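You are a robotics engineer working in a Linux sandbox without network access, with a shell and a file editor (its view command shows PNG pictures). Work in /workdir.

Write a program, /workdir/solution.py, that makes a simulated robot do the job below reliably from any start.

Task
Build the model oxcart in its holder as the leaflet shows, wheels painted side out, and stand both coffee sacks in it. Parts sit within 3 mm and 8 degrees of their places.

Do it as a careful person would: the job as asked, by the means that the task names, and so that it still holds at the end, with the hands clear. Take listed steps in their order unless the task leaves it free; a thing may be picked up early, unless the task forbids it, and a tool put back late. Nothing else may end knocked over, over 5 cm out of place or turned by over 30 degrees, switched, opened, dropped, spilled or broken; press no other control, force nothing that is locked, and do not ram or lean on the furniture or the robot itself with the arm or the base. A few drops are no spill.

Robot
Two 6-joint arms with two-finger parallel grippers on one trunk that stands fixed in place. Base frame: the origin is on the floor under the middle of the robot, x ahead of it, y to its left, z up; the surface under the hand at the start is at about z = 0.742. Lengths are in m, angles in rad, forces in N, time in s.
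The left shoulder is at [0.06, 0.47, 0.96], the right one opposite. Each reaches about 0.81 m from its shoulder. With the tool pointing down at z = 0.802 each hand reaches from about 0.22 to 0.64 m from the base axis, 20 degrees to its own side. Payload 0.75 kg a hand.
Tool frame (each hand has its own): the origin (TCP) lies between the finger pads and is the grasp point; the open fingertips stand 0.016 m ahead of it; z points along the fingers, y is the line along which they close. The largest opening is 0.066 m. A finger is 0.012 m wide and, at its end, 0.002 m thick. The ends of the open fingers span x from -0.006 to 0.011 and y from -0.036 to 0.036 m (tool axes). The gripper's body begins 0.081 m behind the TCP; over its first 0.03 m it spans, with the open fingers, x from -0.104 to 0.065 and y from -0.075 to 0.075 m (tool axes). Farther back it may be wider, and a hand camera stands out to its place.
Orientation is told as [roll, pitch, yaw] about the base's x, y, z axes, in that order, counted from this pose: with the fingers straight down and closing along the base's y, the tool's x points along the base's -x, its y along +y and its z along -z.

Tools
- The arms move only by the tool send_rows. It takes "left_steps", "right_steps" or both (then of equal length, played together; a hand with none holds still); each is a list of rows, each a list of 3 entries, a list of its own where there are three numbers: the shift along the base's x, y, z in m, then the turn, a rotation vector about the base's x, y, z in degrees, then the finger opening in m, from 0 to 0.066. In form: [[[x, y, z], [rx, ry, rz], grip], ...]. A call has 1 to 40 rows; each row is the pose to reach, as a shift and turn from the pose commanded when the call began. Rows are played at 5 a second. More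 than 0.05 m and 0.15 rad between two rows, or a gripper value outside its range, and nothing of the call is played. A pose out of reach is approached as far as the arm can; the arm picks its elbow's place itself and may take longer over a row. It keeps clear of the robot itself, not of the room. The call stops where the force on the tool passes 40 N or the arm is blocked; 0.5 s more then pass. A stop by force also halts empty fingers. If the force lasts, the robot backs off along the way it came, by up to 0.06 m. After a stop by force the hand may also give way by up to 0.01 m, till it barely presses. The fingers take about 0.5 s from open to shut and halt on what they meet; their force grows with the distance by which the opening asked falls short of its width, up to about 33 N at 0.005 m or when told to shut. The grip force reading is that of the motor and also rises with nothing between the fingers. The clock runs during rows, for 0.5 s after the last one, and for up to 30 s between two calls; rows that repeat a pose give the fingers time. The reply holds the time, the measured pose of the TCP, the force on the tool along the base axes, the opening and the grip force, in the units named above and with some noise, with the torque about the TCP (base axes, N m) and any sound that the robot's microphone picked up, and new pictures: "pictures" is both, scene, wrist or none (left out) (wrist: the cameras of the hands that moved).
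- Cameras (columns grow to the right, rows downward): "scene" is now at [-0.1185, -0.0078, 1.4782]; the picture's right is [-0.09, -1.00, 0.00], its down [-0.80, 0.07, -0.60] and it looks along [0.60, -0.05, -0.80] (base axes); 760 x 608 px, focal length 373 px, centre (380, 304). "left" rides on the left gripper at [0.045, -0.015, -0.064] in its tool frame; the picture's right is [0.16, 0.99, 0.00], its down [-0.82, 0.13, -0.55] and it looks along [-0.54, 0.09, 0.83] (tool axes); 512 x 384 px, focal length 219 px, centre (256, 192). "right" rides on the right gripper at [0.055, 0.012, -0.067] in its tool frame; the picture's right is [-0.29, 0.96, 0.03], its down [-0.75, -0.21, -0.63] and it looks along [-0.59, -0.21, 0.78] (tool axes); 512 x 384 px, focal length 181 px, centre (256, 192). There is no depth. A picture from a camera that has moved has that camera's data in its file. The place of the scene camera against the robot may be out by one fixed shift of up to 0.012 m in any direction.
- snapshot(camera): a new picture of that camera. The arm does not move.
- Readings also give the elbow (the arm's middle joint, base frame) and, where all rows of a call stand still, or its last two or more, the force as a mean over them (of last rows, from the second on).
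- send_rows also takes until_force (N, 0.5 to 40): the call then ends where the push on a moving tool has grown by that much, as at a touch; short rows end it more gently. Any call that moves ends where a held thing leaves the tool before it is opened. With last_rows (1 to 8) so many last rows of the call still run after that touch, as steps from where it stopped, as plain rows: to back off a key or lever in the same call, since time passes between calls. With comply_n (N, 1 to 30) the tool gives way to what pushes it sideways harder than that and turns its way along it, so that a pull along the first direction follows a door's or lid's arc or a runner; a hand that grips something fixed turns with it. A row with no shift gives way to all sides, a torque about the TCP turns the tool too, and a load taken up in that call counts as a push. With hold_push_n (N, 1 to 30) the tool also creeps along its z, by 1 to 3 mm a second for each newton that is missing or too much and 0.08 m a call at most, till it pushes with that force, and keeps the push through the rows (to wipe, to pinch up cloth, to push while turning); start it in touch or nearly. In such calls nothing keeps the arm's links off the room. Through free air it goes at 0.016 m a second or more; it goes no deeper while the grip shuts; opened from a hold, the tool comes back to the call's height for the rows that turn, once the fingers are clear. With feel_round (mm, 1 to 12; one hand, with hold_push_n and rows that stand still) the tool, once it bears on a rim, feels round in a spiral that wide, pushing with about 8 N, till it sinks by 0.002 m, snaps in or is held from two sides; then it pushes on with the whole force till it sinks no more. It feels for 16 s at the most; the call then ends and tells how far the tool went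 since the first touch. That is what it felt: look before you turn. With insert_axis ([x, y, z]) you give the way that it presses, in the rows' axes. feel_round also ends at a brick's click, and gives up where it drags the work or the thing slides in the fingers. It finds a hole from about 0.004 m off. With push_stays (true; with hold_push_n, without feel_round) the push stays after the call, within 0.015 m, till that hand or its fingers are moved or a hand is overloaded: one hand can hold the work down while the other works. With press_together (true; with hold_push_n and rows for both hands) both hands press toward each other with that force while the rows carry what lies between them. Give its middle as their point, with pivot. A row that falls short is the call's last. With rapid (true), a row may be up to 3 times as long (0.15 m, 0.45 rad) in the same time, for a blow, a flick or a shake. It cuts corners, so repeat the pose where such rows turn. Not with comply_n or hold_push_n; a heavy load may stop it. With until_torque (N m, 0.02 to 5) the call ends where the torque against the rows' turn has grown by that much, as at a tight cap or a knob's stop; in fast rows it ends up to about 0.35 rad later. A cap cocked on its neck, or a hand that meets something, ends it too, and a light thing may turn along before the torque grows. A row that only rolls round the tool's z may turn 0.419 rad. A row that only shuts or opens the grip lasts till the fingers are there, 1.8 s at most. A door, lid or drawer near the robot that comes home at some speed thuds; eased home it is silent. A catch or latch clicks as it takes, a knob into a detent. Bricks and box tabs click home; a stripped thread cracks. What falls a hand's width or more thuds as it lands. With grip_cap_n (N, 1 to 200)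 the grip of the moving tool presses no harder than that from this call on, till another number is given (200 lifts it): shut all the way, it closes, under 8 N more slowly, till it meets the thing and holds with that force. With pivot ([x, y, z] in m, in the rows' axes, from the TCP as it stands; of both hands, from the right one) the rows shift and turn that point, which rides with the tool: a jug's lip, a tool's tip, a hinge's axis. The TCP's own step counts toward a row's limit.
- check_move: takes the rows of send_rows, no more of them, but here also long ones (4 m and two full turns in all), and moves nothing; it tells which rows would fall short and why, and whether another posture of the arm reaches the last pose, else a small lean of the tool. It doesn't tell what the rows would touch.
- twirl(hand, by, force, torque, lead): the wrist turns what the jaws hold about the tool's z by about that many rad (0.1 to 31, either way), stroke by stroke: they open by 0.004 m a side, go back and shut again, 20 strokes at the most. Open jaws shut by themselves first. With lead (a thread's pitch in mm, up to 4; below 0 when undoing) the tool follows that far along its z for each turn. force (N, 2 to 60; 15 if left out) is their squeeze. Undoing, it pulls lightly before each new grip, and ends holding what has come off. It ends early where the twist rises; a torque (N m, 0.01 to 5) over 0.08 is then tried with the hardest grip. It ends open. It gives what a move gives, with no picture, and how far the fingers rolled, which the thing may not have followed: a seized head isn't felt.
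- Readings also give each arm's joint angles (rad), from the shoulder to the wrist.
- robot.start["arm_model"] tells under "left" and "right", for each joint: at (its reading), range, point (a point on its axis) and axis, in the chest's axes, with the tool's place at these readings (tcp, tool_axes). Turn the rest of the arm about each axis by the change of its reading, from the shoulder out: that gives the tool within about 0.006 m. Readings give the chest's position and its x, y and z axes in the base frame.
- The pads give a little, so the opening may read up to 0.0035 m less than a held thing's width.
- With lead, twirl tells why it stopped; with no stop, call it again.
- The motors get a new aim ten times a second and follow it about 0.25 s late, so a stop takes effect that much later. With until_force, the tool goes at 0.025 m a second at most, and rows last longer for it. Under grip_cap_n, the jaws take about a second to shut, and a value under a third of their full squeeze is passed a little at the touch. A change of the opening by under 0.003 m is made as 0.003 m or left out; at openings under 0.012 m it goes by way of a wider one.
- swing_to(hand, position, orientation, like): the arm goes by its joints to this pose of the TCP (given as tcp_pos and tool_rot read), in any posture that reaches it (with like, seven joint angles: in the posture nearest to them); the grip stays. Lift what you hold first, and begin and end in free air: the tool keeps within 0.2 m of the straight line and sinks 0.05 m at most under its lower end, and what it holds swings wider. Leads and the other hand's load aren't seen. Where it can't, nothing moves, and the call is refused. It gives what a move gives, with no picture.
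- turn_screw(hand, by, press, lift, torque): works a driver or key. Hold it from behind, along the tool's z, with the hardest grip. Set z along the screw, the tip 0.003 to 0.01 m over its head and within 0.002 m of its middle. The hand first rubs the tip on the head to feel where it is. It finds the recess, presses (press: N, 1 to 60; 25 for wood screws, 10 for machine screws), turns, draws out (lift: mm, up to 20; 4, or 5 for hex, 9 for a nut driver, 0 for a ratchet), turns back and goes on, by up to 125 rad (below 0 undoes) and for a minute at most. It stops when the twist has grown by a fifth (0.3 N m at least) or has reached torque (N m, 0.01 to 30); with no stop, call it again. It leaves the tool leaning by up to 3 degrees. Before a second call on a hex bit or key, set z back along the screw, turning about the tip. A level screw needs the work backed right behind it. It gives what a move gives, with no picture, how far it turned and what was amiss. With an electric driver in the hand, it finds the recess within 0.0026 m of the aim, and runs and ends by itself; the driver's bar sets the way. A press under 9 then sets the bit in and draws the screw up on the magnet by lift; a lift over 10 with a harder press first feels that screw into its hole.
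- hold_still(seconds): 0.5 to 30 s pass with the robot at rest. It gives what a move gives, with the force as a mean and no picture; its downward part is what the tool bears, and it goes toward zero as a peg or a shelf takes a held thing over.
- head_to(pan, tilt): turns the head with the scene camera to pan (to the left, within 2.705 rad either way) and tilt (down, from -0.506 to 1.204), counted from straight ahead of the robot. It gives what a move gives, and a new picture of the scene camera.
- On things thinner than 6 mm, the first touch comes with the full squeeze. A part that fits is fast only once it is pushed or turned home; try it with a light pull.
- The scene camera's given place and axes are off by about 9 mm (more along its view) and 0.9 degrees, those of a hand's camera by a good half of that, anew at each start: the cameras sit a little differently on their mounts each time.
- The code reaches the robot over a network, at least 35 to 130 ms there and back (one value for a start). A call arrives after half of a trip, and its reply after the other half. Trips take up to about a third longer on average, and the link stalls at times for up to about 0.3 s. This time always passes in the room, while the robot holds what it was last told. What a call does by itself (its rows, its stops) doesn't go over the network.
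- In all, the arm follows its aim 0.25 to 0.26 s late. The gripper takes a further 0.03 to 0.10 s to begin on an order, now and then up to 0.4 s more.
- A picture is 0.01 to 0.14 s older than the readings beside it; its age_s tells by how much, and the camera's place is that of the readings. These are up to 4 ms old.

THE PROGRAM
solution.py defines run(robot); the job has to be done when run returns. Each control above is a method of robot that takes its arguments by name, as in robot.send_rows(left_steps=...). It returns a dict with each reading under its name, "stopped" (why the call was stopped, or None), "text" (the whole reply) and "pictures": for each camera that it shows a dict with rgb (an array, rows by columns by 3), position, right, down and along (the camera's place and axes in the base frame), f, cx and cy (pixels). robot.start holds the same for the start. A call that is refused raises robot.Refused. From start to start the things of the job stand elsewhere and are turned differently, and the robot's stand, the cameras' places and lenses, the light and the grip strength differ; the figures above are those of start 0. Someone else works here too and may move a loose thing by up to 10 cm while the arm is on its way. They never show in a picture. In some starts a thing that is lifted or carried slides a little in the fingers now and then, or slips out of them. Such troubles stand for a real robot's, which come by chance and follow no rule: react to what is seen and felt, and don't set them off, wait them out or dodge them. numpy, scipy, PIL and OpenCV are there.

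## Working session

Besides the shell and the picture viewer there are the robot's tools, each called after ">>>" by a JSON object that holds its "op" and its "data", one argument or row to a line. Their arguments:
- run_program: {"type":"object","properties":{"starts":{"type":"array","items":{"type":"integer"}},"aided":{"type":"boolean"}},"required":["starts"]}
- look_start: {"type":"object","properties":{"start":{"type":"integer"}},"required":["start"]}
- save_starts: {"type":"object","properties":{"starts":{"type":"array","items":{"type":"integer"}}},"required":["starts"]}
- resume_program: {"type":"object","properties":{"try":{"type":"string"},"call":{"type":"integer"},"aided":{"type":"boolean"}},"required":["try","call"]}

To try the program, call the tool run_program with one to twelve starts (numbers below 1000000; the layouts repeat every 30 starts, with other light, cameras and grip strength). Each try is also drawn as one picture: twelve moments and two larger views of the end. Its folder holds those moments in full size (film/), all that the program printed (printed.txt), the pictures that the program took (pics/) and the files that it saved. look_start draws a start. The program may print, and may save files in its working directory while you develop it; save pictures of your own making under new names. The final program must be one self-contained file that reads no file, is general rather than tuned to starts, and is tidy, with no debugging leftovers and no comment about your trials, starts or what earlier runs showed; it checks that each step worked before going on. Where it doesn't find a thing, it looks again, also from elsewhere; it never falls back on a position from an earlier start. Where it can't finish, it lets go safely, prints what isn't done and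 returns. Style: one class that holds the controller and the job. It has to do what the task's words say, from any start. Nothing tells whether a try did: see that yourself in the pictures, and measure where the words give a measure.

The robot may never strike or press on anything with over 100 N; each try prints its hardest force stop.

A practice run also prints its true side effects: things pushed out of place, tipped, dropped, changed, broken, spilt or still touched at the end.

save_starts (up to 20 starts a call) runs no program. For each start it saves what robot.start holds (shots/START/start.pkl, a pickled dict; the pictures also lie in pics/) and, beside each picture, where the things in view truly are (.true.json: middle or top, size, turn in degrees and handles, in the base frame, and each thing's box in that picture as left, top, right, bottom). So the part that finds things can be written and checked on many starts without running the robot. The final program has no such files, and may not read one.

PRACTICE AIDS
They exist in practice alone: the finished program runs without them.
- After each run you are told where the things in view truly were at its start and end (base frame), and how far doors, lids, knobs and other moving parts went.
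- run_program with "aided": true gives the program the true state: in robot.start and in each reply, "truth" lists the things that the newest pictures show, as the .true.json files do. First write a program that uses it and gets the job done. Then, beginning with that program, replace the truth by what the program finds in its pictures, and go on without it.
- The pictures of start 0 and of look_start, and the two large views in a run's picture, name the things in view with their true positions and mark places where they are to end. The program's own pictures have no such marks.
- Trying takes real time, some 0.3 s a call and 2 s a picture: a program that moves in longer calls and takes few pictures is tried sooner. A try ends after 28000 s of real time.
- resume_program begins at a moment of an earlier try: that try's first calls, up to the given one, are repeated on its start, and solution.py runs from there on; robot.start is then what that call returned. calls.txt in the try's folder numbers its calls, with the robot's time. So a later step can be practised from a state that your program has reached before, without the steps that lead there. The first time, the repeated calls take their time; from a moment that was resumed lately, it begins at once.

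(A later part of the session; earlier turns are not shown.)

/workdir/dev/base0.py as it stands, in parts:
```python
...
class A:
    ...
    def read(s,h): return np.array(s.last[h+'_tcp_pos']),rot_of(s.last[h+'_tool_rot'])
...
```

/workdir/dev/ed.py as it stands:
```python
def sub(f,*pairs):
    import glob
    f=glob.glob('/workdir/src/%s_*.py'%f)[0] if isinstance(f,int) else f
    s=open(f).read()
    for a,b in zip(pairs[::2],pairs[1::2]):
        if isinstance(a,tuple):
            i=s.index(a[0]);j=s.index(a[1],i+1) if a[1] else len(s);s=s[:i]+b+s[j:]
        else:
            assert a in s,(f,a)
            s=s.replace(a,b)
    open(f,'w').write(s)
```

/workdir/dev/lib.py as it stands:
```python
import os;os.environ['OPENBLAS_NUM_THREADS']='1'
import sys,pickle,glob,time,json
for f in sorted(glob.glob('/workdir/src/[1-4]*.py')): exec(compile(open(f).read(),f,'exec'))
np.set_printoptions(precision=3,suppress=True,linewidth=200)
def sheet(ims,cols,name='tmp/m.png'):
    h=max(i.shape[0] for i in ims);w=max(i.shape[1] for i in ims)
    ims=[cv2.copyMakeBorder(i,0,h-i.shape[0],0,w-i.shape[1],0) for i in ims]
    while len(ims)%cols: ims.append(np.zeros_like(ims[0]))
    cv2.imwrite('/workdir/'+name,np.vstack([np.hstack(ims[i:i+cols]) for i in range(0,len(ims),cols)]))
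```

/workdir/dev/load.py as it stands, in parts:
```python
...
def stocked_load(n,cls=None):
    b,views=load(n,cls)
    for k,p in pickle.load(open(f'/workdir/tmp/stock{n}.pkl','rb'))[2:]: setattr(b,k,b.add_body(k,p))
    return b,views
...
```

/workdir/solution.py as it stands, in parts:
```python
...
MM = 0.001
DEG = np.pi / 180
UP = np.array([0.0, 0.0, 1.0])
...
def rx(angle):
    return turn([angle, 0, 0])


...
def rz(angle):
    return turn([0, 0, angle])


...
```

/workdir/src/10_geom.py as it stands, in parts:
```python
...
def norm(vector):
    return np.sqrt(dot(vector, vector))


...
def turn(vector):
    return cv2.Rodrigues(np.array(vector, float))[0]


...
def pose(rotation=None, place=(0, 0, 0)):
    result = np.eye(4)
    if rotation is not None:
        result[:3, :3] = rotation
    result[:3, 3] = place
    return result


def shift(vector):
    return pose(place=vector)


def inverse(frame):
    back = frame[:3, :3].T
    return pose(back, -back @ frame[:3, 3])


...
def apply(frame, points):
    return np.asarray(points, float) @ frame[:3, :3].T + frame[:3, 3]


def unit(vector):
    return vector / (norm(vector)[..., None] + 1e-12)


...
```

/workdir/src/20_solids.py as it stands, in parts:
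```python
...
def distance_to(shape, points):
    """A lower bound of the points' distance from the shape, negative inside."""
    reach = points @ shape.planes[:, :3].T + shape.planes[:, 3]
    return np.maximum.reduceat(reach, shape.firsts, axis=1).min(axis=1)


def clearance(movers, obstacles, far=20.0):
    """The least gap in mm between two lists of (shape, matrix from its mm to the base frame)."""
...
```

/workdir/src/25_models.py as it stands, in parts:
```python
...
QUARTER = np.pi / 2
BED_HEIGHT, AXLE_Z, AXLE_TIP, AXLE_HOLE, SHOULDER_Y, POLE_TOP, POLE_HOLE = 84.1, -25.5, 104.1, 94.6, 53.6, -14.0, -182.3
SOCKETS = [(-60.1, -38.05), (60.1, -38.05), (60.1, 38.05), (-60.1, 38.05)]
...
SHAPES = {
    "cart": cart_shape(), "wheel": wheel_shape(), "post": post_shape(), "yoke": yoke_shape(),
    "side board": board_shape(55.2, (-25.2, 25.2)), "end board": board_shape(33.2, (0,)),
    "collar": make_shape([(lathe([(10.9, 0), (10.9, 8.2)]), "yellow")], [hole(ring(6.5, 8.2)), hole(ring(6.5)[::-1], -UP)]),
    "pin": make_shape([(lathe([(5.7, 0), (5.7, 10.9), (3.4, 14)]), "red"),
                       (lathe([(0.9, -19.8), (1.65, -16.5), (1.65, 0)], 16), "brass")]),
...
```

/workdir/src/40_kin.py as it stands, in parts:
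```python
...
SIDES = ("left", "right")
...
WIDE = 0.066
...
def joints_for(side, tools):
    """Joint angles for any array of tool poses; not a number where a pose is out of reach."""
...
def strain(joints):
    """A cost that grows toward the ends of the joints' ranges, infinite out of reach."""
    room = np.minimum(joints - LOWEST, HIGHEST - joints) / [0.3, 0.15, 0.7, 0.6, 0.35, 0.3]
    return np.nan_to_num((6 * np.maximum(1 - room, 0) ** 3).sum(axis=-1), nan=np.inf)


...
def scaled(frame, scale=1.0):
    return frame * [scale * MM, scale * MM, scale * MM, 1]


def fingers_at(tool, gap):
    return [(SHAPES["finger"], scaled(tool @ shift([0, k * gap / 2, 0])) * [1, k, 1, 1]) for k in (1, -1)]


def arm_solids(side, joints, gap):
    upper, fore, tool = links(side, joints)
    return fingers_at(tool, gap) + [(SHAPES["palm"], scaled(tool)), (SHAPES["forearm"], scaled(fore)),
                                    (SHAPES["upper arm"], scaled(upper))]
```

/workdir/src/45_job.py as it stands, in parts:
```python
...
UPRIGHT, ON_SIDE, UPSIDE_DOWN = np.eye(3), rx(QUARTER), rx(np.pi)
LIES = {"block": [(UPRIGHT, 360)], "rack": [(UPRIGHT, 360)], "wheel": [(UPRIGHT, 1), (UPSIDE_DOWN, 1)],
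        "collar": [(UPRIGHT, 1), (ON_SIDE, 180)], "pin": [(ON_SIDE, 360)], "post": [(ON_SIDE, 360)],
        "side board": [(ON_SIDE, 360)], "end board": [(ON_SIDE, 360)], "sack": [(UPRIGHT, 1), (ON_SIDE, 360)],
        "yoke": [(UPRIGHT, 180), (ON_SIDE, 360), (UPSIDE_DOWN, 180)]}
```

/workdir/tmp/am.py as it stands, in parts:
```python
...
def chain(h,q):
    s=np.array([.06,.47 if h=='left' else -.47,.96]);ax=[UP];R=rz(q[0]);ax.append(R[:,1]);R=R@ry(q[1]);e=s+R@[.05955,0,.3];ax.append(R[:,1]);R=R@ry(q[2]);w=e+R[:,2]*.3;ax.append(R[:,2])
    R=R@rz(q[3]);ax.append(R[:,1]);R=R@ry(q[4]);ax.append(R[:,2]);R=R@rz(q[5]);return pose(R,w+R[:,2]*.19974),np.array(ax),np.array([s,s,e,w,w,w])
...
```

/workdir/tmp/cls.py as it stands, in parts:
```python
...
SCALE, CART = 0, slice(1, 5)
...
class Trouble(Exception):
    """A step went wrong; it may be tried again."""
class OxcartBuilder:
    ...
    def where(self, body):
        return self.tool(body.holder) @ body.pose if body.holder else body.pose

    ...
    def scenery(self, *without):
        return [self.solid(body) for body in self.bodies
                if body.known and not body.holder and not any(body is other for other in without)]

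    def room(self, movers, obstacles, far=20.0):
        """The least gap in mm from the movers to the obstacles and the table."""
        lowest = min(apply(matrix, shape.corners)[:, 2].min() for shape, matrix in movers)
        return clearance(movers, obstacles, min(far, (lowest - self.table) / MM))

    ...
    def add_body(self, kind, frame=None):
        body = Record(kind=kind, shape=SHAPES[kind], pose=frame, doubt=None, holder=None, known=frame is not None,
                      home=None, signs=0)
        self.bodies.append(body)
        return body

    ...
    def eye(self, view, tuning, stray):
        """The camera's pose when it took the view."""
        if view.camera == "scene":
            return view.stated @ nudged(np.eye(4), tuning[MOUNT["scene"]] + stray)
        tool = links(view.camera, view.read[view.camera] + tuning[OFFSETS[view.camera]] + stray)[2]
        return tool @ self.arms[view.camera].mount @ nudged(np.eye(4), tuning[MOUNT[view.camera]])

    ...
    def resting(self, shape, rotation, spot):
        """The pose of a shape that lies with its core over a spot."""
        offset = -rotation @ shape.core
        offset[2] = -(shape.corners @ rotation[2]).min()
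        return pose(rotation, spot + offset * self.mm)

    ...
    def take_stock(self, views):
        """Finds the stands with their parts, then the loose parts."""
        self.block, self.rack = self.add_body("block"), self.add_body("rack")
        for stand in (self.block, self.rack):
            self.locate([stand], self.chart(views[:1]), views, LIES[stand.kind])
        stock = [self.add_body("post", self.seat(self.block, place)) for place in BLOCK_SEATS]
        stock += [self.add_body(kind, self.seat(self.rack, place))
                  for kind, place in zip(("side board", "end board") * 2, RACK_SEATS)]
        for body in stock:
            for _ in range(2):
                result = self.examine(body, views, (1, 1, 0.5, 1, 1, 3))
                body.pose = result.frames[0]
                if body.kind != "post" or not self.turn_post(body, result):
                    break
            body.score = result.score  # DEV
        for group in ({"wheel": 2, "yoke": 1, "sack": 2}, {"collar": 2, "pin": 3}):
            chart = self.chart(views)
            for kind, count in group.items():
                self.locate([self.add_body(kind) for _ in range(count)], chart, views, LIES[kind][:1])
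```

```bash
cd /workdir && cat >> src/45_job.py <<'EOF'
# Into how many equal poses each part can be turned about its own z.
SYMMETRY = {"wheel": 24, "collar": 24, "pin": 24, "sack": 24, "post": 1, "side board": 2, "end board": 2, "yoke": 2}
X, Y, Z = np.eye(3)


def fan(point, closing, toward, widest, width, room=99, cost=0.0):
    """Grips round a point, tilted from one direction; room is how far the fingertips may pass the point."""
    grips = []
    for angle, sign in itertools.product(np.arange(-widest, widest + 1, 11) * DEG, (1, -1)):
        z = turn(closing * angle) @ toward
        axes = np.c_[np.cross(sign * closing, z), sign * closing, z]
        bite = min(4.5, (room - 4.85 * abs(np.sin(angle))) / max(np.cos(angle), 0.1))
        grips.append((point, pose(axes, -axes @ [3.5 * MM, 0, (16.8 - bite) * MM]), width, cost + 0.3 * angle ** 2))
    return grips


def board_grips(half):
    return [*(fan((u * half, 0, 47 - 11 * u * u), Y, -Z, 77, 4.8, cost=abs(u)) for u in (-0.55, 0, 0.55)),
            *(fan((k * (half - 9), 0, 16), Y, -k * X, 44, 4.8, cost=1) for k in (1, -1)),
            *(fan((0, k * 2.4, 28.1), Z, -k * Y, 33, 56.3, 4.6, 2) for k in (1, -1))]


GRIPS = {kind: [np.array(column) for column in zip(*sum(fans, []))] for kind, fans in {
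    "wheel": [fan((0, 0, 15), Y, -Z, 44, 25.8, 6.2), fan((44, 0, 3.85), Z, -X, 66, 7.7, cost=2)],
    "collar": [fan((0, 0, 5), Y, -Z, 44, 21.8, 4.3), fan((0, 0, 4.1), Y, -X, 44, 21.8, cost=2)],
    "pin": [fan((0, 0, 6), X, -Y, 55, 11.4, 5), fan((0, 0, -2.9), Z, -Y, 44, 33.8, 5, 4)],
    "post": [fan((0, 0, z), closing, -Z, widest, 15.8, cost=cost)
             for z, widest, cost in ((42, 88, 0), (14, 110, 0.5)) for closing in (X, Y)],
    "side board": board_grips(55.2), "end board": board_grips(33.2),
    "yoke": [*(fan((x, 0, 14), Y, -Z, 66, 15.4, cost=abs(x) / 60) for x in (-57, -27, 27, 57)),
             *(fan((x, 0, 14), Y, Z, 44, 15.4, cost=2) for x in (-35, 35)),
             *(fan((x, 0, 15.2), Z, k * Y, 44, 12.5, 6.5, 2) for x in (-35, 35) for k in (1, -1))],
    "sack": [fan((0, 0, 65), Y, -Z, 55, 20), fan((0, 0, 35), Y, -Z, 110, 43.2, cost=1)],
}.items()}


def goal(kind, place, rotation, depth, way=Z, tip=0.0, drops=(0,), guides=()):
    """Where a part belongs on the cart, from which way and over what depth it goes in.

    tip is the z of its leading end, drops are heights from which it may slide home by itself, and
    guides are the numbers of the earlier goals whose parts it enters.
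    """
    return Record(kind=kind, place=np.array(place, float), rotation=rotation, depth=depth, way=way, tip=tip * Z,
                  drops=drops, guides=guides)


SLIDES = (0, 12, 24, 34, 42)
LEAFLET = [
    *(goal("wheel", (0, k * SHOULDER_Y, AXLE_Z), rx(-k * QUARTER), 50.5, k * Y) for k in (1, -1)),
    *(goal("collar", (0, k * 77, AXLE_Z), rx(-k * QUARTER), 27.1, k * Y) for k in (1, -1)),
    *(goal("pin", (0, k * AXLE_HOLE, -19.9), UPRIGHT, 19.8, tip=-19.8) for k in (1, -1)),
    *(goal("post", (*SOCKETS[k], 0), rz(k * QUARTER), 11.8, tip=-11.8) for k in (2, 1, 3, 0)),
    *(goal("side board", (0, k * 38.05, 0), UPRIGHT, 55.6, drops=SLIDES, guides=g) for k, g in ((1, (6, 8)), (-1, (7, 9)))),
    *(goal("end board", (k * 60.1, 0, 0), rz(QUARTER), 55.6, drops=SLIDES, guides=g) for k, g in ((1, (6, 7)), (-1, (8, 9)))),
    goal("yoke", (POLE_HOLE, 0, -20.9), rz(QUARTER), 6.9),
    goal("pin", (POLE_HOLE, 0, -5.3), UPRIGHT, 19.8, tip=-19.8, guides=(14,)),
    *(goal("sack", (k * 26, 0, 0), UPRIGHT, 58, drops=(0, 8)) for k in (1, -1)),
]
EOF
cat > src/70_plan.py <<'EOF'

    # ------------------------------------------------------------ planning

    def goal_frame(self, target, height=0.0):
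        return self.cart.pose @ pose(target.rotation, (target.place + height * target.way) * self.mm)

    def ghosts(self):
        """The room that the parts still to come will take up, the wheels' way on included."""
        return [(SHAPES[target.kind], scaled(self.goal_frame(target, height), self.tuning[SCALE]))
                for target in LEAFLET if not self.part_at(target)
                for height in (range(0, 70, 13) if target.kind == "wheel" else [0])]

    def part_at(self, target):
        return next((body for body in self.bodies if body.home is target), None)

    @staticmethod
    def symmetries(kind):
        return np.array([pose(rz(2 * np.pi * k / SYMMETRY[kind])) for k in range(SYMMETRY[kind])])

    def grips(self, body):
        """The tool's poses on the body; the last one is the present grip if it is held."""
        points, tools, widths, costs = GRIPS[body.kind]
        tools, widths = tools.copy(), widths * self.mm
        tools[:, :3, 3] += points * self.mm
        if body.holder:
            tools, widths, costs = np.r_[tools, [inverse(body.pose)]], np.r_[widths, body.holder.width], np.r_[costs, 0]
        return Record(tools=tools, widths=widths, costs=costs, slop=1.5 * (np.arange(len(tools)) >= len(points)))

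    def options(self, body, grips, frames, costs=0.0, shifts=np.zeros((1, 3))):
        """Every way in which an arm reaches the body at these poses, each pose moved by each shift."""
        turned = np.array(frames)[:, None] @ self.symmetries(body.kind)
        tools = turned[:, :, None] @ grips.tools
        up, height = tools[..., 2, :3], (tools[..., 2, 3] - self.table) / MM
        palm = height + (up @ SHAPES["palm"].corners.T).min(axis=-1)
        up = np.where([0, 1, 0], -np.abs(up), up)
        tips = height + (up @ SHAPES["finger"].corners.T).min(axis=-1) + up[..., 1] * (grips.widths / MM / 2 + 4)
        frame, variant, grip = np.nonzero((palm > 5 - grips.slop) & (tips > -grips.slop))
        cost = (costs + np.zeros(len(frames)))[frame] + grips.costs[grip] + 0.1 * np.maximum(12 - palm[frame, variant, grip], 0)
        tools = np.repeat(tools[frame, variant, grip][:, None], len(shifts), axis=1)
        tools[..., :3, 3] += shifts
        cost = cost[:, None] + np.array([strain(joints_for(side, tools)) for side in SIDES])
        side, row, moved = np.nonzero(np.isfinite(cost))
        return Record(side=side, grip=grip[row], frame=frame[row], tool=tools[row, moved], cost=cost[side, row, moved],
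                      station=frame[row] * len(shifts) + moved, stations=len(frames) * len(shifts), steps={})

    def rest_options(self, body, grips):
        """The ways to lay the body down on a free spot of the table."""
        spots = np.array(list(itertools.product(np.arange(0.2, 0.56, 0.025), np.arange(-0.5, 0.51, 0.025), [0])))
        space = np.min([distance_to(shape, apply(np.linalg.inv(matrix), spots + (self.table + height) * UP))
                        for shape, matrix in self.scenery(body) + self.ghosts() for height in (0.005, 0.07)], axis=0)
        space = space - body.shape.radius
        merit = np.minimum(space, 50) + self.rng.uniform(0, 25, len(spots)) - 25 * np.abs(spots[:, 1])
        spots = spots[np.argsort(-merit)[:45]]
        lies = [(rz(angle * DEG) @ rotation, 3 * number) for number, (rotation, period) in
                enumerate(LIES[body.kind][:2 if body.kind == "collar" else 1]) for angle in range(0, period, 20)]
        dislike = 8 * (body.kind in ("post", "side board", "end board"))
        return self.options(body, grips, [self.resting(body.shape, rotation, self.table * UP) for rotation, _ in lies],
                            np.array([cost + dislike for _, cost in lies]), spots)

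    def hand_room(self, side, tool, gap, obstacles):
        """The room in mm round the fingers and round the rest of the arm."""
        joints = joints_for(side, tool)
        if not np.isfinite(joints).all():
            return -99, -99
        solids = arm_solids(side, joints, gap)
        return self.room(solids[:2], obstacles, 4), self.room(solids[2:4], obstacles, 12)

    def way_out(self, side, tool, gap, obstacles, ways, load=None, slop=0.0):
        """The first of the ways (lists of shifts) that is clear, and a cost for how tight it is."""
        for shifts in ways:
            cost, joints = 0.0, joints_for(side, np.array([tool, shift(shifts[-1]) @ tool]))
            stops = np.vstack([np.linspace(a, b, 2 + int(norm(b - a) / 0.012))
                               for a, b in zip([0.003 * unit(shifts[0]), *shifts], shifts)])
            for stop in stops if np.abs(joints[1] - joints[0]).max() < 0.8 else ():
                fingers, palm = self.hand_room(side, shift(stop) @ tool, gap, obstacles)
                if fingers < 1 - slop or palm < 4 - slop or (
                        load and clearance([(load[0], shift(stop) @ load[1])], obstacles, 3) < 1):
                    break
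                cost = max(cost, 0.7 * max(2.5 - fingers, 0) + 0.2 * (12 - palm))
            else:
                if np.abs(joints[1] - joints[0]).max() < 0.8:
                    return shifts, cost
        return None, np.inf

    def station(self, body, grips, options, index, obstacles, target=None, taking=False):
        """Works out one option: how the hand comes and goes, both empty and loaded."""
        side, grip, tool = SIDES[options.side[index]], options.grip[index], options.tool[index]
        step = Record(action=self.pick if taking else self.fit_in if target else self.lay_down, arm=self.arms[side],
                      tool=tool, frame=tool @ inverse(grips.tools[grip]), width=grips.widths[grip], cost=np.inf,
                      target=target, drop=target.drops[options.frame[index]] if target and not taking else 0)
        solid, slop = self.solid(body, step.frame), grips.slop[grip]
        back, level = -tool[:3, 2], unit(-tool[:3, 2] * [1, 1, 0])
        for slack, dislike in ((0.007, 0), (0.004, 1)) if taking else ((0.005, 0), (0.003, 0.5)):
            step.opening = min(step.width + 2 * slack, WIDE)
            fingers, palm = self.hand_room(side, tool, step.opening, obstacles + [solid])
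            if fingers > -0.5 - slop and palm > 4 - slop:
                step.empty, cost = self.way_out(side, tool, step.opening, obstacles + [solid],
                                                [[0.04 * way] for way in (back, UP, unit(back + level))], slop=slop)
                step.cost = cost + dislike
                if np.isfinite(cost):
                    break
        if np.isfinite(step.cost):
            ways, load = [[0.035 * UP], *([0.007 * UP, 0.01 * UP + 0.06 * rz(a) @ level] for a in (0, -0.8, 0.8))], solid
            if target:
                way = self.cart.pose[:3, :3] @ target.way
                inside = (self.goal_frame(target, target.depth) - step.frame)[:3, 3] @ way
                ways, load = [[(max(inside, 0) + 0.016) * way]], None
            elif body.stocked and taking:
                ways, load = ways[:1], None
            step.loaded, cost = self.way_out(side, tool, step.width, obstacles, ways, load, slop)
            step.cost += cost / 2
        return step

    def meeting(self, body, grips, giver, given, variant, taken):
        """Works out where and how one hand passes the body to the other."""
        sides = SIDES[giver], SIDES[1 - giver]
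        tools = grips.tools[given], self.symmetries(body.kind)[variant] @ grips.tools[taken]
        gaps = np.minimum(grips.widths[[given, taken]] + [0.01, 0.014], WIDE)
        step = Record(action=self.hand_over, arm=self.arms[sides[1]], width=grips.widths[taken], opening=gaps[1], cost=np.inf)
        for backs in ((0, 0), (0, 0.012), (0.012, 0), (0, 0.035), (0.035, 0)):
            first, second = (fingers_at(tool @ shift(-back * Z), gap) + [(SHAPES["palm"], scaled(tool @ shift(-back * Z)))]
                             for tool, gap, back in zip(tools, gaps, backs))
            if clearance(first, second, 7) < 6 or clearance(second, [self.solid(body, np.eye(4))], 3) < 2:
                return step
        frames = np.array([pose(turn(unit(self.rng.normal(size=3)) * self.rng.uniform(0, 1) ** 0.4 * np.pi)) for _ in range(800)] * 8)
        frames[:, :3, 3] = self.rng.uniform([0.2, -0.25, 0.08], [0.42, 0.25, 0.24], (len(frames), 3)) + self.table * UP
        joints = [joints_for(side, frames @ tool) for side, tool in zip(sides, tools)]
        over = apply(inverse(self.cart.pose), frames[:, :3, 3])
        cost = sum(strain(joints_for(side, frames @ tool @ shift(-back * Z)))
                   for side, tool in zip(sides, tools) for back in (0, 0.04))
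        cost += 8 * (frames[:, 2, 3] - self.table) + 0.7 * ((np.abs(over[:, 1]) < 0.08) & (over[:, 0] > -0.24))
        cost += 0.15 * sum(np.nan_to_num(np.abs(angles[:, 3])) for angles in joints)
        for index in np.argsort(cost)[:40]:
            if np.isfinite(cost[index]) and all(self.room(arm_solids(side, angles[index], WIDE)[:4], self.scenery(body), 26) > 25
                                                for side, angles in zip(sides, joints)):
                if self.room([self.solid(body, frames[index])], self.scenery(body), 26) > 25:
                    step.frame, step.tool, step.cost = frames[index], frames[index] @ tools[1], max(cost[index] - 3, 0) / 2
                    step.empty = [-0.04 * step.tool[:3, 2]]
                    break
        return step

    def choices(self, body, target):
        """All that may be done with the body on its way to the target."""
        grips = self.grips(body)
        lay = self.rest_options(body, grips)
        turned = self.symmetries(body.kind)[:, None] @ grips.tools
        facing = dot(grips.tools[:, None, None, :3, 2], turned[..., :3, 2])
        apart = norm((grips.tools[:, None, None] - turned) @ [3.5 * MM, 0, 12 * MM, 1])
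        passing = np.where((facing < 0.35) & (apart > 0.02), 7 + 2 * np.maximum(facing + 0.4, 0) + grips.costs, np.inf)
        passing[..., grips.slop > 0] = np.inf
        take = Record(**{**vars(lay), "cost": self.taking_cost(lay) + np.where(grips.slop[lay.grip] > 0, np.inf, 6), "steps": {}})
        fit = self.options(body, grips, [self.goal_frame(target, drop) for drop in target.drops], np.array(target.drops) / 8)
        return Record(grips=grips, lay=lay, take=take, fit=fit, passing=np.array([passing, passing]), meetings={})

    @staticmethod
    def taking_cost(options):
        """A camera that hangs below the fingers sees little of what they are to take."""
        return options.cost + 1.5 * np.maximum(-options.tool[:, 2, 0], 0)

    @staticmethod
    def prospects(choices):
        """The cost still to come for each hand and grip, and for each place of rest, with 0 to 2 new grips."""
        lay, take, fit = choices.lay, choices.take, choices.fit
        holds, rests = [np.full((2, len(choices.grips.tools)), np.inf)], []
        np.minimum.at(holds[0], (fit.side, fit.grip), fit.cost)
        for _ in range(2):
            rests.append(np.full(lay.stations, np.inf))
            np.minimum.at(rests[-1], take.station, take.cost + holds[-1][take.side, take.grip])
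            hold = np.minimum(holds[-1], (choices.passing + holds[-1][::-1, None, None]).min(axis=(2, 3)))
            np.minimum.at(hold.ravel(), lay.side * hold.shape[1] + lay.grip, lay.cost + rests[-1][lay.station])
            holds.append(hold)
        return holds, rests

    def plan(self, body, target, aside=False):
        """The cheapest clear chain of steps that takes the body to the target, by way of the table if aside."""
        choices = self.choices(body, target)
        grips, lay, take, fit = choices.grips, choices.lay, choices.take, choices.fit
        first = self.options(body, grips, [self.where(body)])
        first.cost = self.taking_cost(first)
        near, later = self.scenery(body), self.scenery(body) + self.ghosts()

        def choose(options, costs, *details):
            index = costs.argmin() if len(costs) else None
            if index is None or not np.isfinite(costs[index]):
                raise Trouble("no way to bring the " + body.kind)
            if index not in options.steps:
                options.steps[index] = self.station(body, grips, options, index, *details)
                options.cost[index] += options.steps[index].cost
                surprises.append(options.steps[index].cost)
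            chain.append(options.steps[index])
            return options.side[index], options.grip[index], options.station[index]

        for tries in range(1500):
            (holds, rests), chain, surprises = self.prospects(choices), [], [0.0]
            if aside:
                holds[2][:] = np.inf
                np.minimum.at(holds[2], (lay.side, lay.grip), lay.cost + rests[1][lay.station])
            if body.holder:
                side, grip = SIDES.index(body.holder.side), len(grips.tools) - 1
            else:
                side, grip, _ = choose(first, first.cost + holds[2][first.side, first.grip], near, body.entered, True)
            for left in (1, 0, -1):
                if np.isinf(sum(surprises)):
                    break
                fitting = np.where((fit.side == side) & (fit.grip == grip), fit.cost, np.inf)
                forced = aside and left == 1
                if left < 0 or not forced and holds[0][side, grip] <= holds[left + 1][side, grip]:
                    choose(fit, fitting, near, target)
                    break
                laying = np.where((lay.side == side) & (lay.grip == grip), lay.cost + rests[left][lay.station], np.inf)
                passing = choices.passing[side, grip] + holds[left][1 - side]
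                if forced or laying.min(initial=np.inf) <= passing.min():
                    spot = choose(lay, laying, near)[2]
                    side, grip, _ = choose(take, np.where(take.station == spot, take.cost + holds[left][take.side, take.grip],
                                                          np.inf), later if aside else near, None, True)
                else:
                    key = (side, grip, *np.unravel_index(passing.argmin(), passing.shape))
                    if key not in choices.meetings:
                        choices.meetings[key] = self.meeting(body, grips, *key)
                        choices.passing[key] += choices.meetings[key].cost
                        surprises.append(choices.meetings[key].cost)
                    chain.append(choices.meetings[key])
                    side, grip = 1 - side, key[3]
            if sum(surprises) <= 0.3 + 0.02 * tries:
                self.tries = tries  # DEV
                return chain
        raise Trouble("no way to bring the " + body.kind)

    def choose_part(self, target):
        """The free part for the target that leaves the best ones for the like targets."""
        targets = [target] + [other for other in LEAFLET
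                              if other.kind == target.kind and other is not target and not self.part_at(other)]
        bodies = [body for body in self.bodies if body.kind == target.kind and not body.home]
        costs = np.full((len(targets), len(bodies)), 60.0)
        for row, other in zip(costs, targets):
            choices = self.choices(bodies[0], other)
            hold = self.prospects(choices)[0][2]
            for number, body in enumerate(bodies):
                if body.known:
                    first = self.options(body, choices.grips, [body.pose])
                    row[number] = (self.taking_cost(first) + hold[first.side, first.grip]).min(initial=60)
        costs[0] *= 1.01
        return bodies[min(itertools.permutations(range(len(bodies))), key=lambda order: costs[:, order].trace())[0]]

    def will_be_shut_in(self, body):
        """Whether the growing cart would hit the body or make it hard to take."""
        grips, ghosts = self.grips(body), self.ghosts()
        if clearance([self.solid(body)], ghosts) < 12:
            return True
        options = self.options(body, grips, [body.pose])
        for index in np.argsort(self.taking_cost(options))[:40]:
            now = self.station(body, grips, options, index, self.scenery(body), None, True).cost
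            if self.station(body, grips, options, index, self.scenery(body) + ghosts, None, True).cost < now + 0.5:
                return False
        return True
EOF
python - <<'EOF'
exec(open('dev/ed.py').read())
sub(50,"home=None, signs=0)","home=None, entered=None, stocked=False, signs=0)","doubt=None, ","")
sub(65,"        for body in stock:\n","        for body in stock:\n            body.stocked = True\n")
EOF
cat > tmp/pl.py <<'EOF'
exec(open('/workdir/dev/load.py').read())
for k in ('pick','fit_in','lay_down','hand_over'):
    if not hasattr(OxcartBuilder,k): exec(f'def {k}(s): pass\nOxcartBuilder.{k}={k}')
def show(c): return '>'.join(f"{s.action.__name__[0]}{s.arm.side[0].upper()}{np.arccos(-s.tool[2,2])/DEG*np.sign(s.tool[2,0]+1e-3):.0f}"+(f"d{s.drop}" if getattr(s,'drop',0) else '')+(f"!{x:.0f}" if (x:=s.cost+strain(joints_for(s.arm.side,s.tool)))>2.5 else '') for s in c)
for n in map(int,sys.argv[1:]):
    b,views=stocked_load(n);t=time.time();print(n,b.tuning[:5].round(3).tolist(),end=': ')
    for x in b.bodies: x.stocked=x.kind in('post','side board','end board')
    for x in b.bodies:
        if x.kind in('pin','collar','yoke','sack') and b.will_be_shut_in(x):
            try: c=b.plan(x,[g for g in LEAFLET if g.kind==x.kind][0],True);print('ASIDE',x.kind,show(c),end='; ');x.pose=c[1].frame
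            except Trouble as e: print('ASIDE FAIL',x.kind,end='; ')
    for g in LEAFLET:
        x=b.choose_part(g);t1=time.time()
        try: c=b.plan(x,g);print(g.kind[:3],show(c),end='')
        except Trouble as e: print(g.kind[:3],'FAIL',end='')
        print('(%.0fs)'%(time.time()-t1) if time.time()-t1>5 else '',end='; ',flush=True)
        x.pose=b.goal_frame(g);x.home=g
    print('%.0fs'%(time.time()-t))
EOF
(timeout 500 python tmp/pl.py 0 1 > tmp/a.txt 2>&1 &  timeout 500 python tmp/pl.py 12 11 > tmp/b.txt 2>&1; wait); cat tmp/a.txt tmp/b.txt
```

```text
0 [1.034, 0.543, -0.021, 0.829, 0.012]: ASIDE collar pL22>lL22>pL22>fL-69; ASIDE pin pL0>lL0>pL11>fL-79; whe pL33>fL-58; whe pL-44>hR61>fR30; col pL22>fL-69; col pR44>lR-48>pR19>fR19; pin pL11>fL-79; pin pR44>fR-46; pos pL54>fL55; pos pL55>hR-54>fR-66; pos pL34>fL33; pos pL44>fL44; sid pR55>fR55; sid pR33>fR33; end pR-66>fR-66d24!5; end pR22>fR22; yok pL1>fL0; pin pL33>fL-57; sac pR44>fR44; sac pR33>fR33; 12s
1 [0.929, 0.458, 0.036, 0.812, 0.098]: ASIDE FAIL collar; ASIDE FAIL collar; ASIDE FAIL pin; whe pL33>fL-57; whe pR0>lR0>pL22>hR-53>fR30; col FAIL; col FAIL; pin pL22>fL-68; pin FAIL; pos pL22>fL22; pos pL32>fL33; pos pL1>fL0; pos pL11>fL11; sid pR44>fR44; sid pR22>fR22; end pR55>fR55d12; end pR22>fR22; yok pL0>fL0; pin pL27>lL-18>pL22>fL-68; sac pR33>fR33; sac pR22>fR22; 12s
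12 [0.97, 0.508, 0.106, 0.831, 0.014]: ASIDE FAIL pin; ASIDE pin pL0>lL0>pL22>fL-68; ASIDE FAIL pin; whe pL33>fL-57; whe pR22>hL60>fL30; col pL22>fL-69; col pL44>lL-48>pR19>fR61; pin pL22>fL-68; pin FAIL; pos pL21>fL22; pos pL32>fL33; pos pL1>fL0; pos pL11>fL11; sid pR55>hL-52>fL-55; sid pR-55>fR-55d12; end pR55>hL-43>fL-44d12; end pR44>fR44; yok pL11>fL11; pin FAIL; sac pR55>fR55; sac pR55>fR55; 15s
11 [0.968, 0.579, 0.027, 0.82, 0.118]: ASIDE FAIL collar; ASIDE pin pR-27>lR-22>pL22>fL-68; whe pL44>fL-61; whe pR0>lR0>pL22>hR-76>fR41; col FAIL; col pR44>fR-48; pin pL22>fL-68; pin pL4>lL-11>pR33>fR-57; pos pL55>fL55; pos pL56>hR59>lR-35>pR-24>fR66!6; pos pL22>fL22; pos pL44>fL44; sid pR-66>fR-66d24; sid pR-55>fR-55; end pR22>hL-57>fL-77d42!4; end pR44>fR44; yok pL0>fL0; pin pL-22>fL68; sac pR55>fR55; sac pR44>fR44; 12s
```

```bash
cd /workdir && ls src dev tmp | head -100 && wc -l src/* && cat src/10_geom.py src/20_solids.py
```

```text
dev:
base0.py
bundle.py
debug.py
ed.py
fake.py
lib.py
load.py
mk.sh
off.py
par.json
shapes_p.py
t_survey.py
t_sysid.py

src:
10_geom.py
20_solids.py
25_models.py
30_vision.py
40_kin.py
45_job.py
50_class.py
60_see.py
65_find.py
70_plan.py
90_run.py

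tmp:
Ws.pkl
a.txt
all.txt
am.py
am2.py
am3.py
an.py
an2.py
arm.pkl
armx.pkl
b.txt
b0.py
b1.py
b2.py
b3.py
b4.py
b5.py
b6.py
ba0.py
carts.py
cls.py
crop.py
det.py
ex.py
f2.py
f3.py
fake
fing.py
k.py
lf.py
ls.py
m.png
m2.png
mont.py
pk.py
pl.py
sag.py
si.py
si2.py
si3.py
st.py
stock0.pkl
stock1.pkl
stock10.pkl
stock11.pkl
stock12.pkl
stock13.pkl
stock2.pkl
stock20.pkl
stock22.pkl
stock23.pkl
stock24.pkl
stock25.pkl
stock6.pkl
stock8.pkl
t.py
top.py
v.py
  102 src/10_geom.py
  125 src/20_solids.py
   92 src/25_models.py
  238 src/30_vision.py
   63 src/40_kin.py
   76 src/45_job.py
  190 src/50_class.py
  193 src/60_see.py
  129 src/65_find.py
  255 src/70_plan.py
    3 src/90_run.py
 1466 total
"""Builds the model oxcart with two soft arms, guided by model-based vision."""
import itertools
from types import SimpleNamespace as Record

import cv2
import numpy as np
from scipy.spatial import ConvexHull

MM = 0.001
DEG = np.pi / 180
UP = np.array([0.0, 0.0, 1.0])


# ---------------------------------------------------------------- poses

def dot(a, b):
    return np.einsum("...i,...i->...", a, b)


def norm(vector):
    return np.sqrt(dot(vector, vector))


def grey(colours):
    return (colours[..., :1] + colours[..., 1:2] + colours[..., 2:]) / 3


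def turn(vector):
    return cv2.Rodrigues(np.array(vector, float))[0]


def turn_vector(rotation):
    r = rotation
    skew = 0.5 * np.array([r[2, 1] - r[1, 2], r[0, 2] - r[2, 0], r[1, 0] - r[0, 1]])
    sine, cosine = norm(skew), 0.5 * (r[0, 0] + r[1, 1] + r[2, 2] - 1)
    if sine < 1e-6:
        return skew if cosine > 0 else cv2.Rodrigues(r[:3, :3].copy())[0].ravel()
    return skew * np.arctan2(sine, cosine) / sine


def rx(angle):
    return turn([angle, 0, 0])


def ry(angle):
    return turn([0, angle, 0])


def rz(angle):
    return turn([0, 0, angle])


def pose(rotation=None, place=(0, 0, 0)):
    result = np.eye(4)
    if rotation is not None:
        result[:3, :3] = rotation
    result[:3, 3] = place
    return result


def shift(vector):
    return pose(place=vector)


def inverse(frame):
    back = frame[:3, :3].T
    return pose(back, -back @ frame[:3, 3])


def nudged(frame, twist):
    """The frame shifted by twist[:3] and turned about its own origin by twist[3:]."""
    return pose(turn(twist[3:]) @ frame[:3, :3], frame[:3, 3] + twist[:3])


def twist_between(start, end):
    return np.r_[end[:3, 3] - start[:3, 3], turn_vector(end[:3, :3] @ start[:3, :3].T)]


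def apply(frame, points):
    return np.asarray(points, float) @ frame[:3, :3].T + frame[:3, 3]


def unit(vector):
    return vector / (norm(vector)[..., None] + 1e-12)


def wrap(angle, period=2 * np.pi):
    return (angle + period / 2) % period - period / 2


def bearing(vector):
    return np.arctan2(vector[1], vector[0])


def angle_between(a, b):
    return np.arccos(np.clip(unit(a) @ unit(b), -1, 1))


def aim(heading, lean, roll=0.0):
    """Tool axes with the fingers leaning from straight down toward a heading."""
    return rz(heading) @ ry(np.pi - lean) @ rz(roll)


# ---------------------------------------------------------------- shapes (in mm)

def ring(radius, z=0.0, count=24, x=0.0, y=0.0):
    a = (np.arange(count) + 0.5) * 2 * np.pi / count
    return np.c_[x + radius * np.cos(a), y + radius * np.sin(a), np.full(count, z)]


def box(xs, ys, zs):
    spans = [(-s, s) if np.isscalar(s) else s for s in (xs, ys, zs)]
    return np.array(list(itertools.product(*spans)), float)


def lathe(profile, count=24):
    return np.vstack([ring(radius, z, count) for radius, z in profile])


def slab(outline, half):
    return np.array([(x, y, z) for x, z in outline for y in (-half, half)], float)


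def hull(points):
    """The bounding planes of a convex solid, and its edges with their two face normals."""
    mesh = ConvexHull(points)
    planes, edges = mesh.equations, []
    for face, neighbours in enumerate(mesh.neighbors):
        for corner, other in enumerate(neighbours):
            if other > face and planes[face, :3] @ planes[other, :3] < 0.99999:
                a, b = points[np.delete(mesh.simplices[face], corner)]
                edges.append((a, b, planes[face, :3], planes[other, :3]))
    return np.unique(planes.round(5), axis=0), edges


def make_shape(solids, marks=(), spacing=1.0):
    """A model made of painted convex solids and of outlines drawn on their faces.

    A mark is (outline, face normal, paint inside, paint around), counter-clockwise about the normal.
    """
    hulls = [hull(points) for points, _ in solids]
    rows = []

    def sample(a, b, first, second, outward, kind, paint, owner, around="plain"):
        length = norm(b - a)
        count = max(1, round(length / spacing))
        shared = np.r_[(b - a) / length, first, second, outward, length / count, kind, PAINTS.index(paint), owner,
                       PAINTS.index(around)]
        rows.append(np.c_[a + np.outer((np.arange(count) + 0.5) / count, b - a), np.tile(shared, (count, 1))])

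    for owner, ((_, paint), (_, edges)) in enumerate(zip(solids, hulls)):
        for a, b, first, second in edges:
            kind = CREASE if first @ second < 0.6 and paint != "black" else SMOOTH
            sample(a, b, first, second, unit(first + second), kind, paint, owner)
    for outline, normal, paint, around in marks:
        for a, b in zip(outline, np.roll(outline, -1, axis=0)):
            sample(a, b, normal, normal, unit(np.cross(b - a, normal)), MARK, paint, -1, around)
    rows = np.vstack(rows)
    planes = np.vstack([h[0] for h in hulls])
    firsts = np.cumsum([0] + [len(h[0]) for h in hulls[:-1]])
    outside = np.maximum.reduceat(rows[:, :3] @ planes[:, :3].T + planes[:, 3], firsts, axis=1)
    owner = rows[:, 18].astype(int)
    outside[np.arange(len(rows)), owner] = 1
    rows = rows[(outside.min(axis=1) > 0.05) | (owner < 0)]
    corners = np.vstack([points for points, _ in solids])
    middle = (corners.min(axis=0) + corners.max(axis=0)) / 2
    probes = np.vstack([corners, rows[:, :3]])
    probes = probes[np.unique((probes / (2 + spacing)).round(), axis=0, return_index=True)[1]]
    return Record(solids=solids, planes=planes, firsts=firsts, middle=middle, corners=corners,
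                  half=corners.max(axis=0) - middle, probes=probes, core=solids[0][0].mean(axis=0),
                  radius=norm(corners - middle).max(), at=rows[:, :3], along=rows[:, 3:6],
                  first=rows[:, 6:9], second=rows[:, 9:12], outward=rows[:, 12:15], length=rows[:, 15],
                  kind=rows[:, 16].astype(int), paint=rows[:, 17].astype(int), around=rows[:, 19].astype(int),
                  rank=np.arange(len(rows)) * 0.6180339887 % 1)


def distance_to(shape, points):
    """A lower bound of the points' distance from the shape, negative inside."""
    reach = points @ shape.planes[:, :3].T + shape.planes[:, 3]
    return np.maximum.reduceat(reach, shape.firsts, axis=1).min(axis=1)


def clearance(movers, obstacles, far=20.0):
    """The least gap in mm between two lists of (shape, matrix from its mm to the base frame)."""
    middles = np.array([apply(matrix, shape.middle) for shape, matrix in movers])
    radii = np.array([1.1 * shape.radius for shape, _ in movers])
    for other, other_matrix in obstacles:
        back = np.linalg.inv(other_matrix)
        apart = norm(np.maximum(np.abs(apply(back, middles) - other.middle) - other.half, 0)) - radii
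        for index in np.flatnonzero(apart < far):
            shape, relative = movers[index][0], back @ movers[index][1]
            for solid, points in ((other, apply(relative, shape.probes)),
                                  (shape, apply(np.linalg.inv(relative), other.probes))):
                points = points[(np.abs(points - solid.middle) < solid.half + max(far, 0)).all(axis=1)]
                if len(points):
                    far = min(far, distance_to(solid, points).min())
    return far


def cast(shape, starts, ends, swell=0.0):
    """How far along each line it first meets the shape, from 0 to 1; 1 where it doesn't."""
    starts, rays = np.broadcast_arrays(np.float32(starts), np.float32(ends - starts))
    nearest = np.clip(dot(shape.middle - starts, rays) / dot(rays, rays), 0, 1)
    near = norm(starts + rays * nearest[:, None] - shape.middle) < shape.radius + swell
    result = np.ones(len(rays))
    if near.any():
        planes = np.float32(shape.planes.T)
        slope = rays[near] @ planes[:3] + 1e-9
        crossing = (swell - starts[near] @ planes[:3] - planes[3]) / slope
        enter = np.maximum.reduceat(np.where(slope < 0, crossing, 0), shape.firsts, axis=1)
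        leave = np.minimum.reduceat(np.where(slope > 0, crossing, 1), shape.firsts, axis=1)
        result[near] = np.where(enter < leave, enter, 1).min(axis=1)
    return result


def free_way(solids, starts, ends):
    """The same for lines in the base frame and a list of solids."""
    backs = [(shape, np.linalg.inv(matrix)) for shape, matrix in solids]
    return np.min([cast(shape, apply(back, starts), apply(back, ends)) for shape, back in backs], axis=0)


SMOOTH, CREASE, MARK = range(3)
COLOURS = {"plain": (120, 120, 120), "black": (35, 35, 33), "hole": (60, 30, 15), "orange": (205, 100, 25),
           "blue": (40, 65, 130), "yellow": (210, 165, 35), "red": (165, 45, 30), "brass": (140, 105, 25),
           "pale": (185, 135, 65), "brown": (105, 62, 45), "burlap": (135, 108, 58), "white": (210, 205, 190)}
PAINTS, PALETTE = list(COLOURS), np.array(list(COLOURS.values()), np.float32)
```

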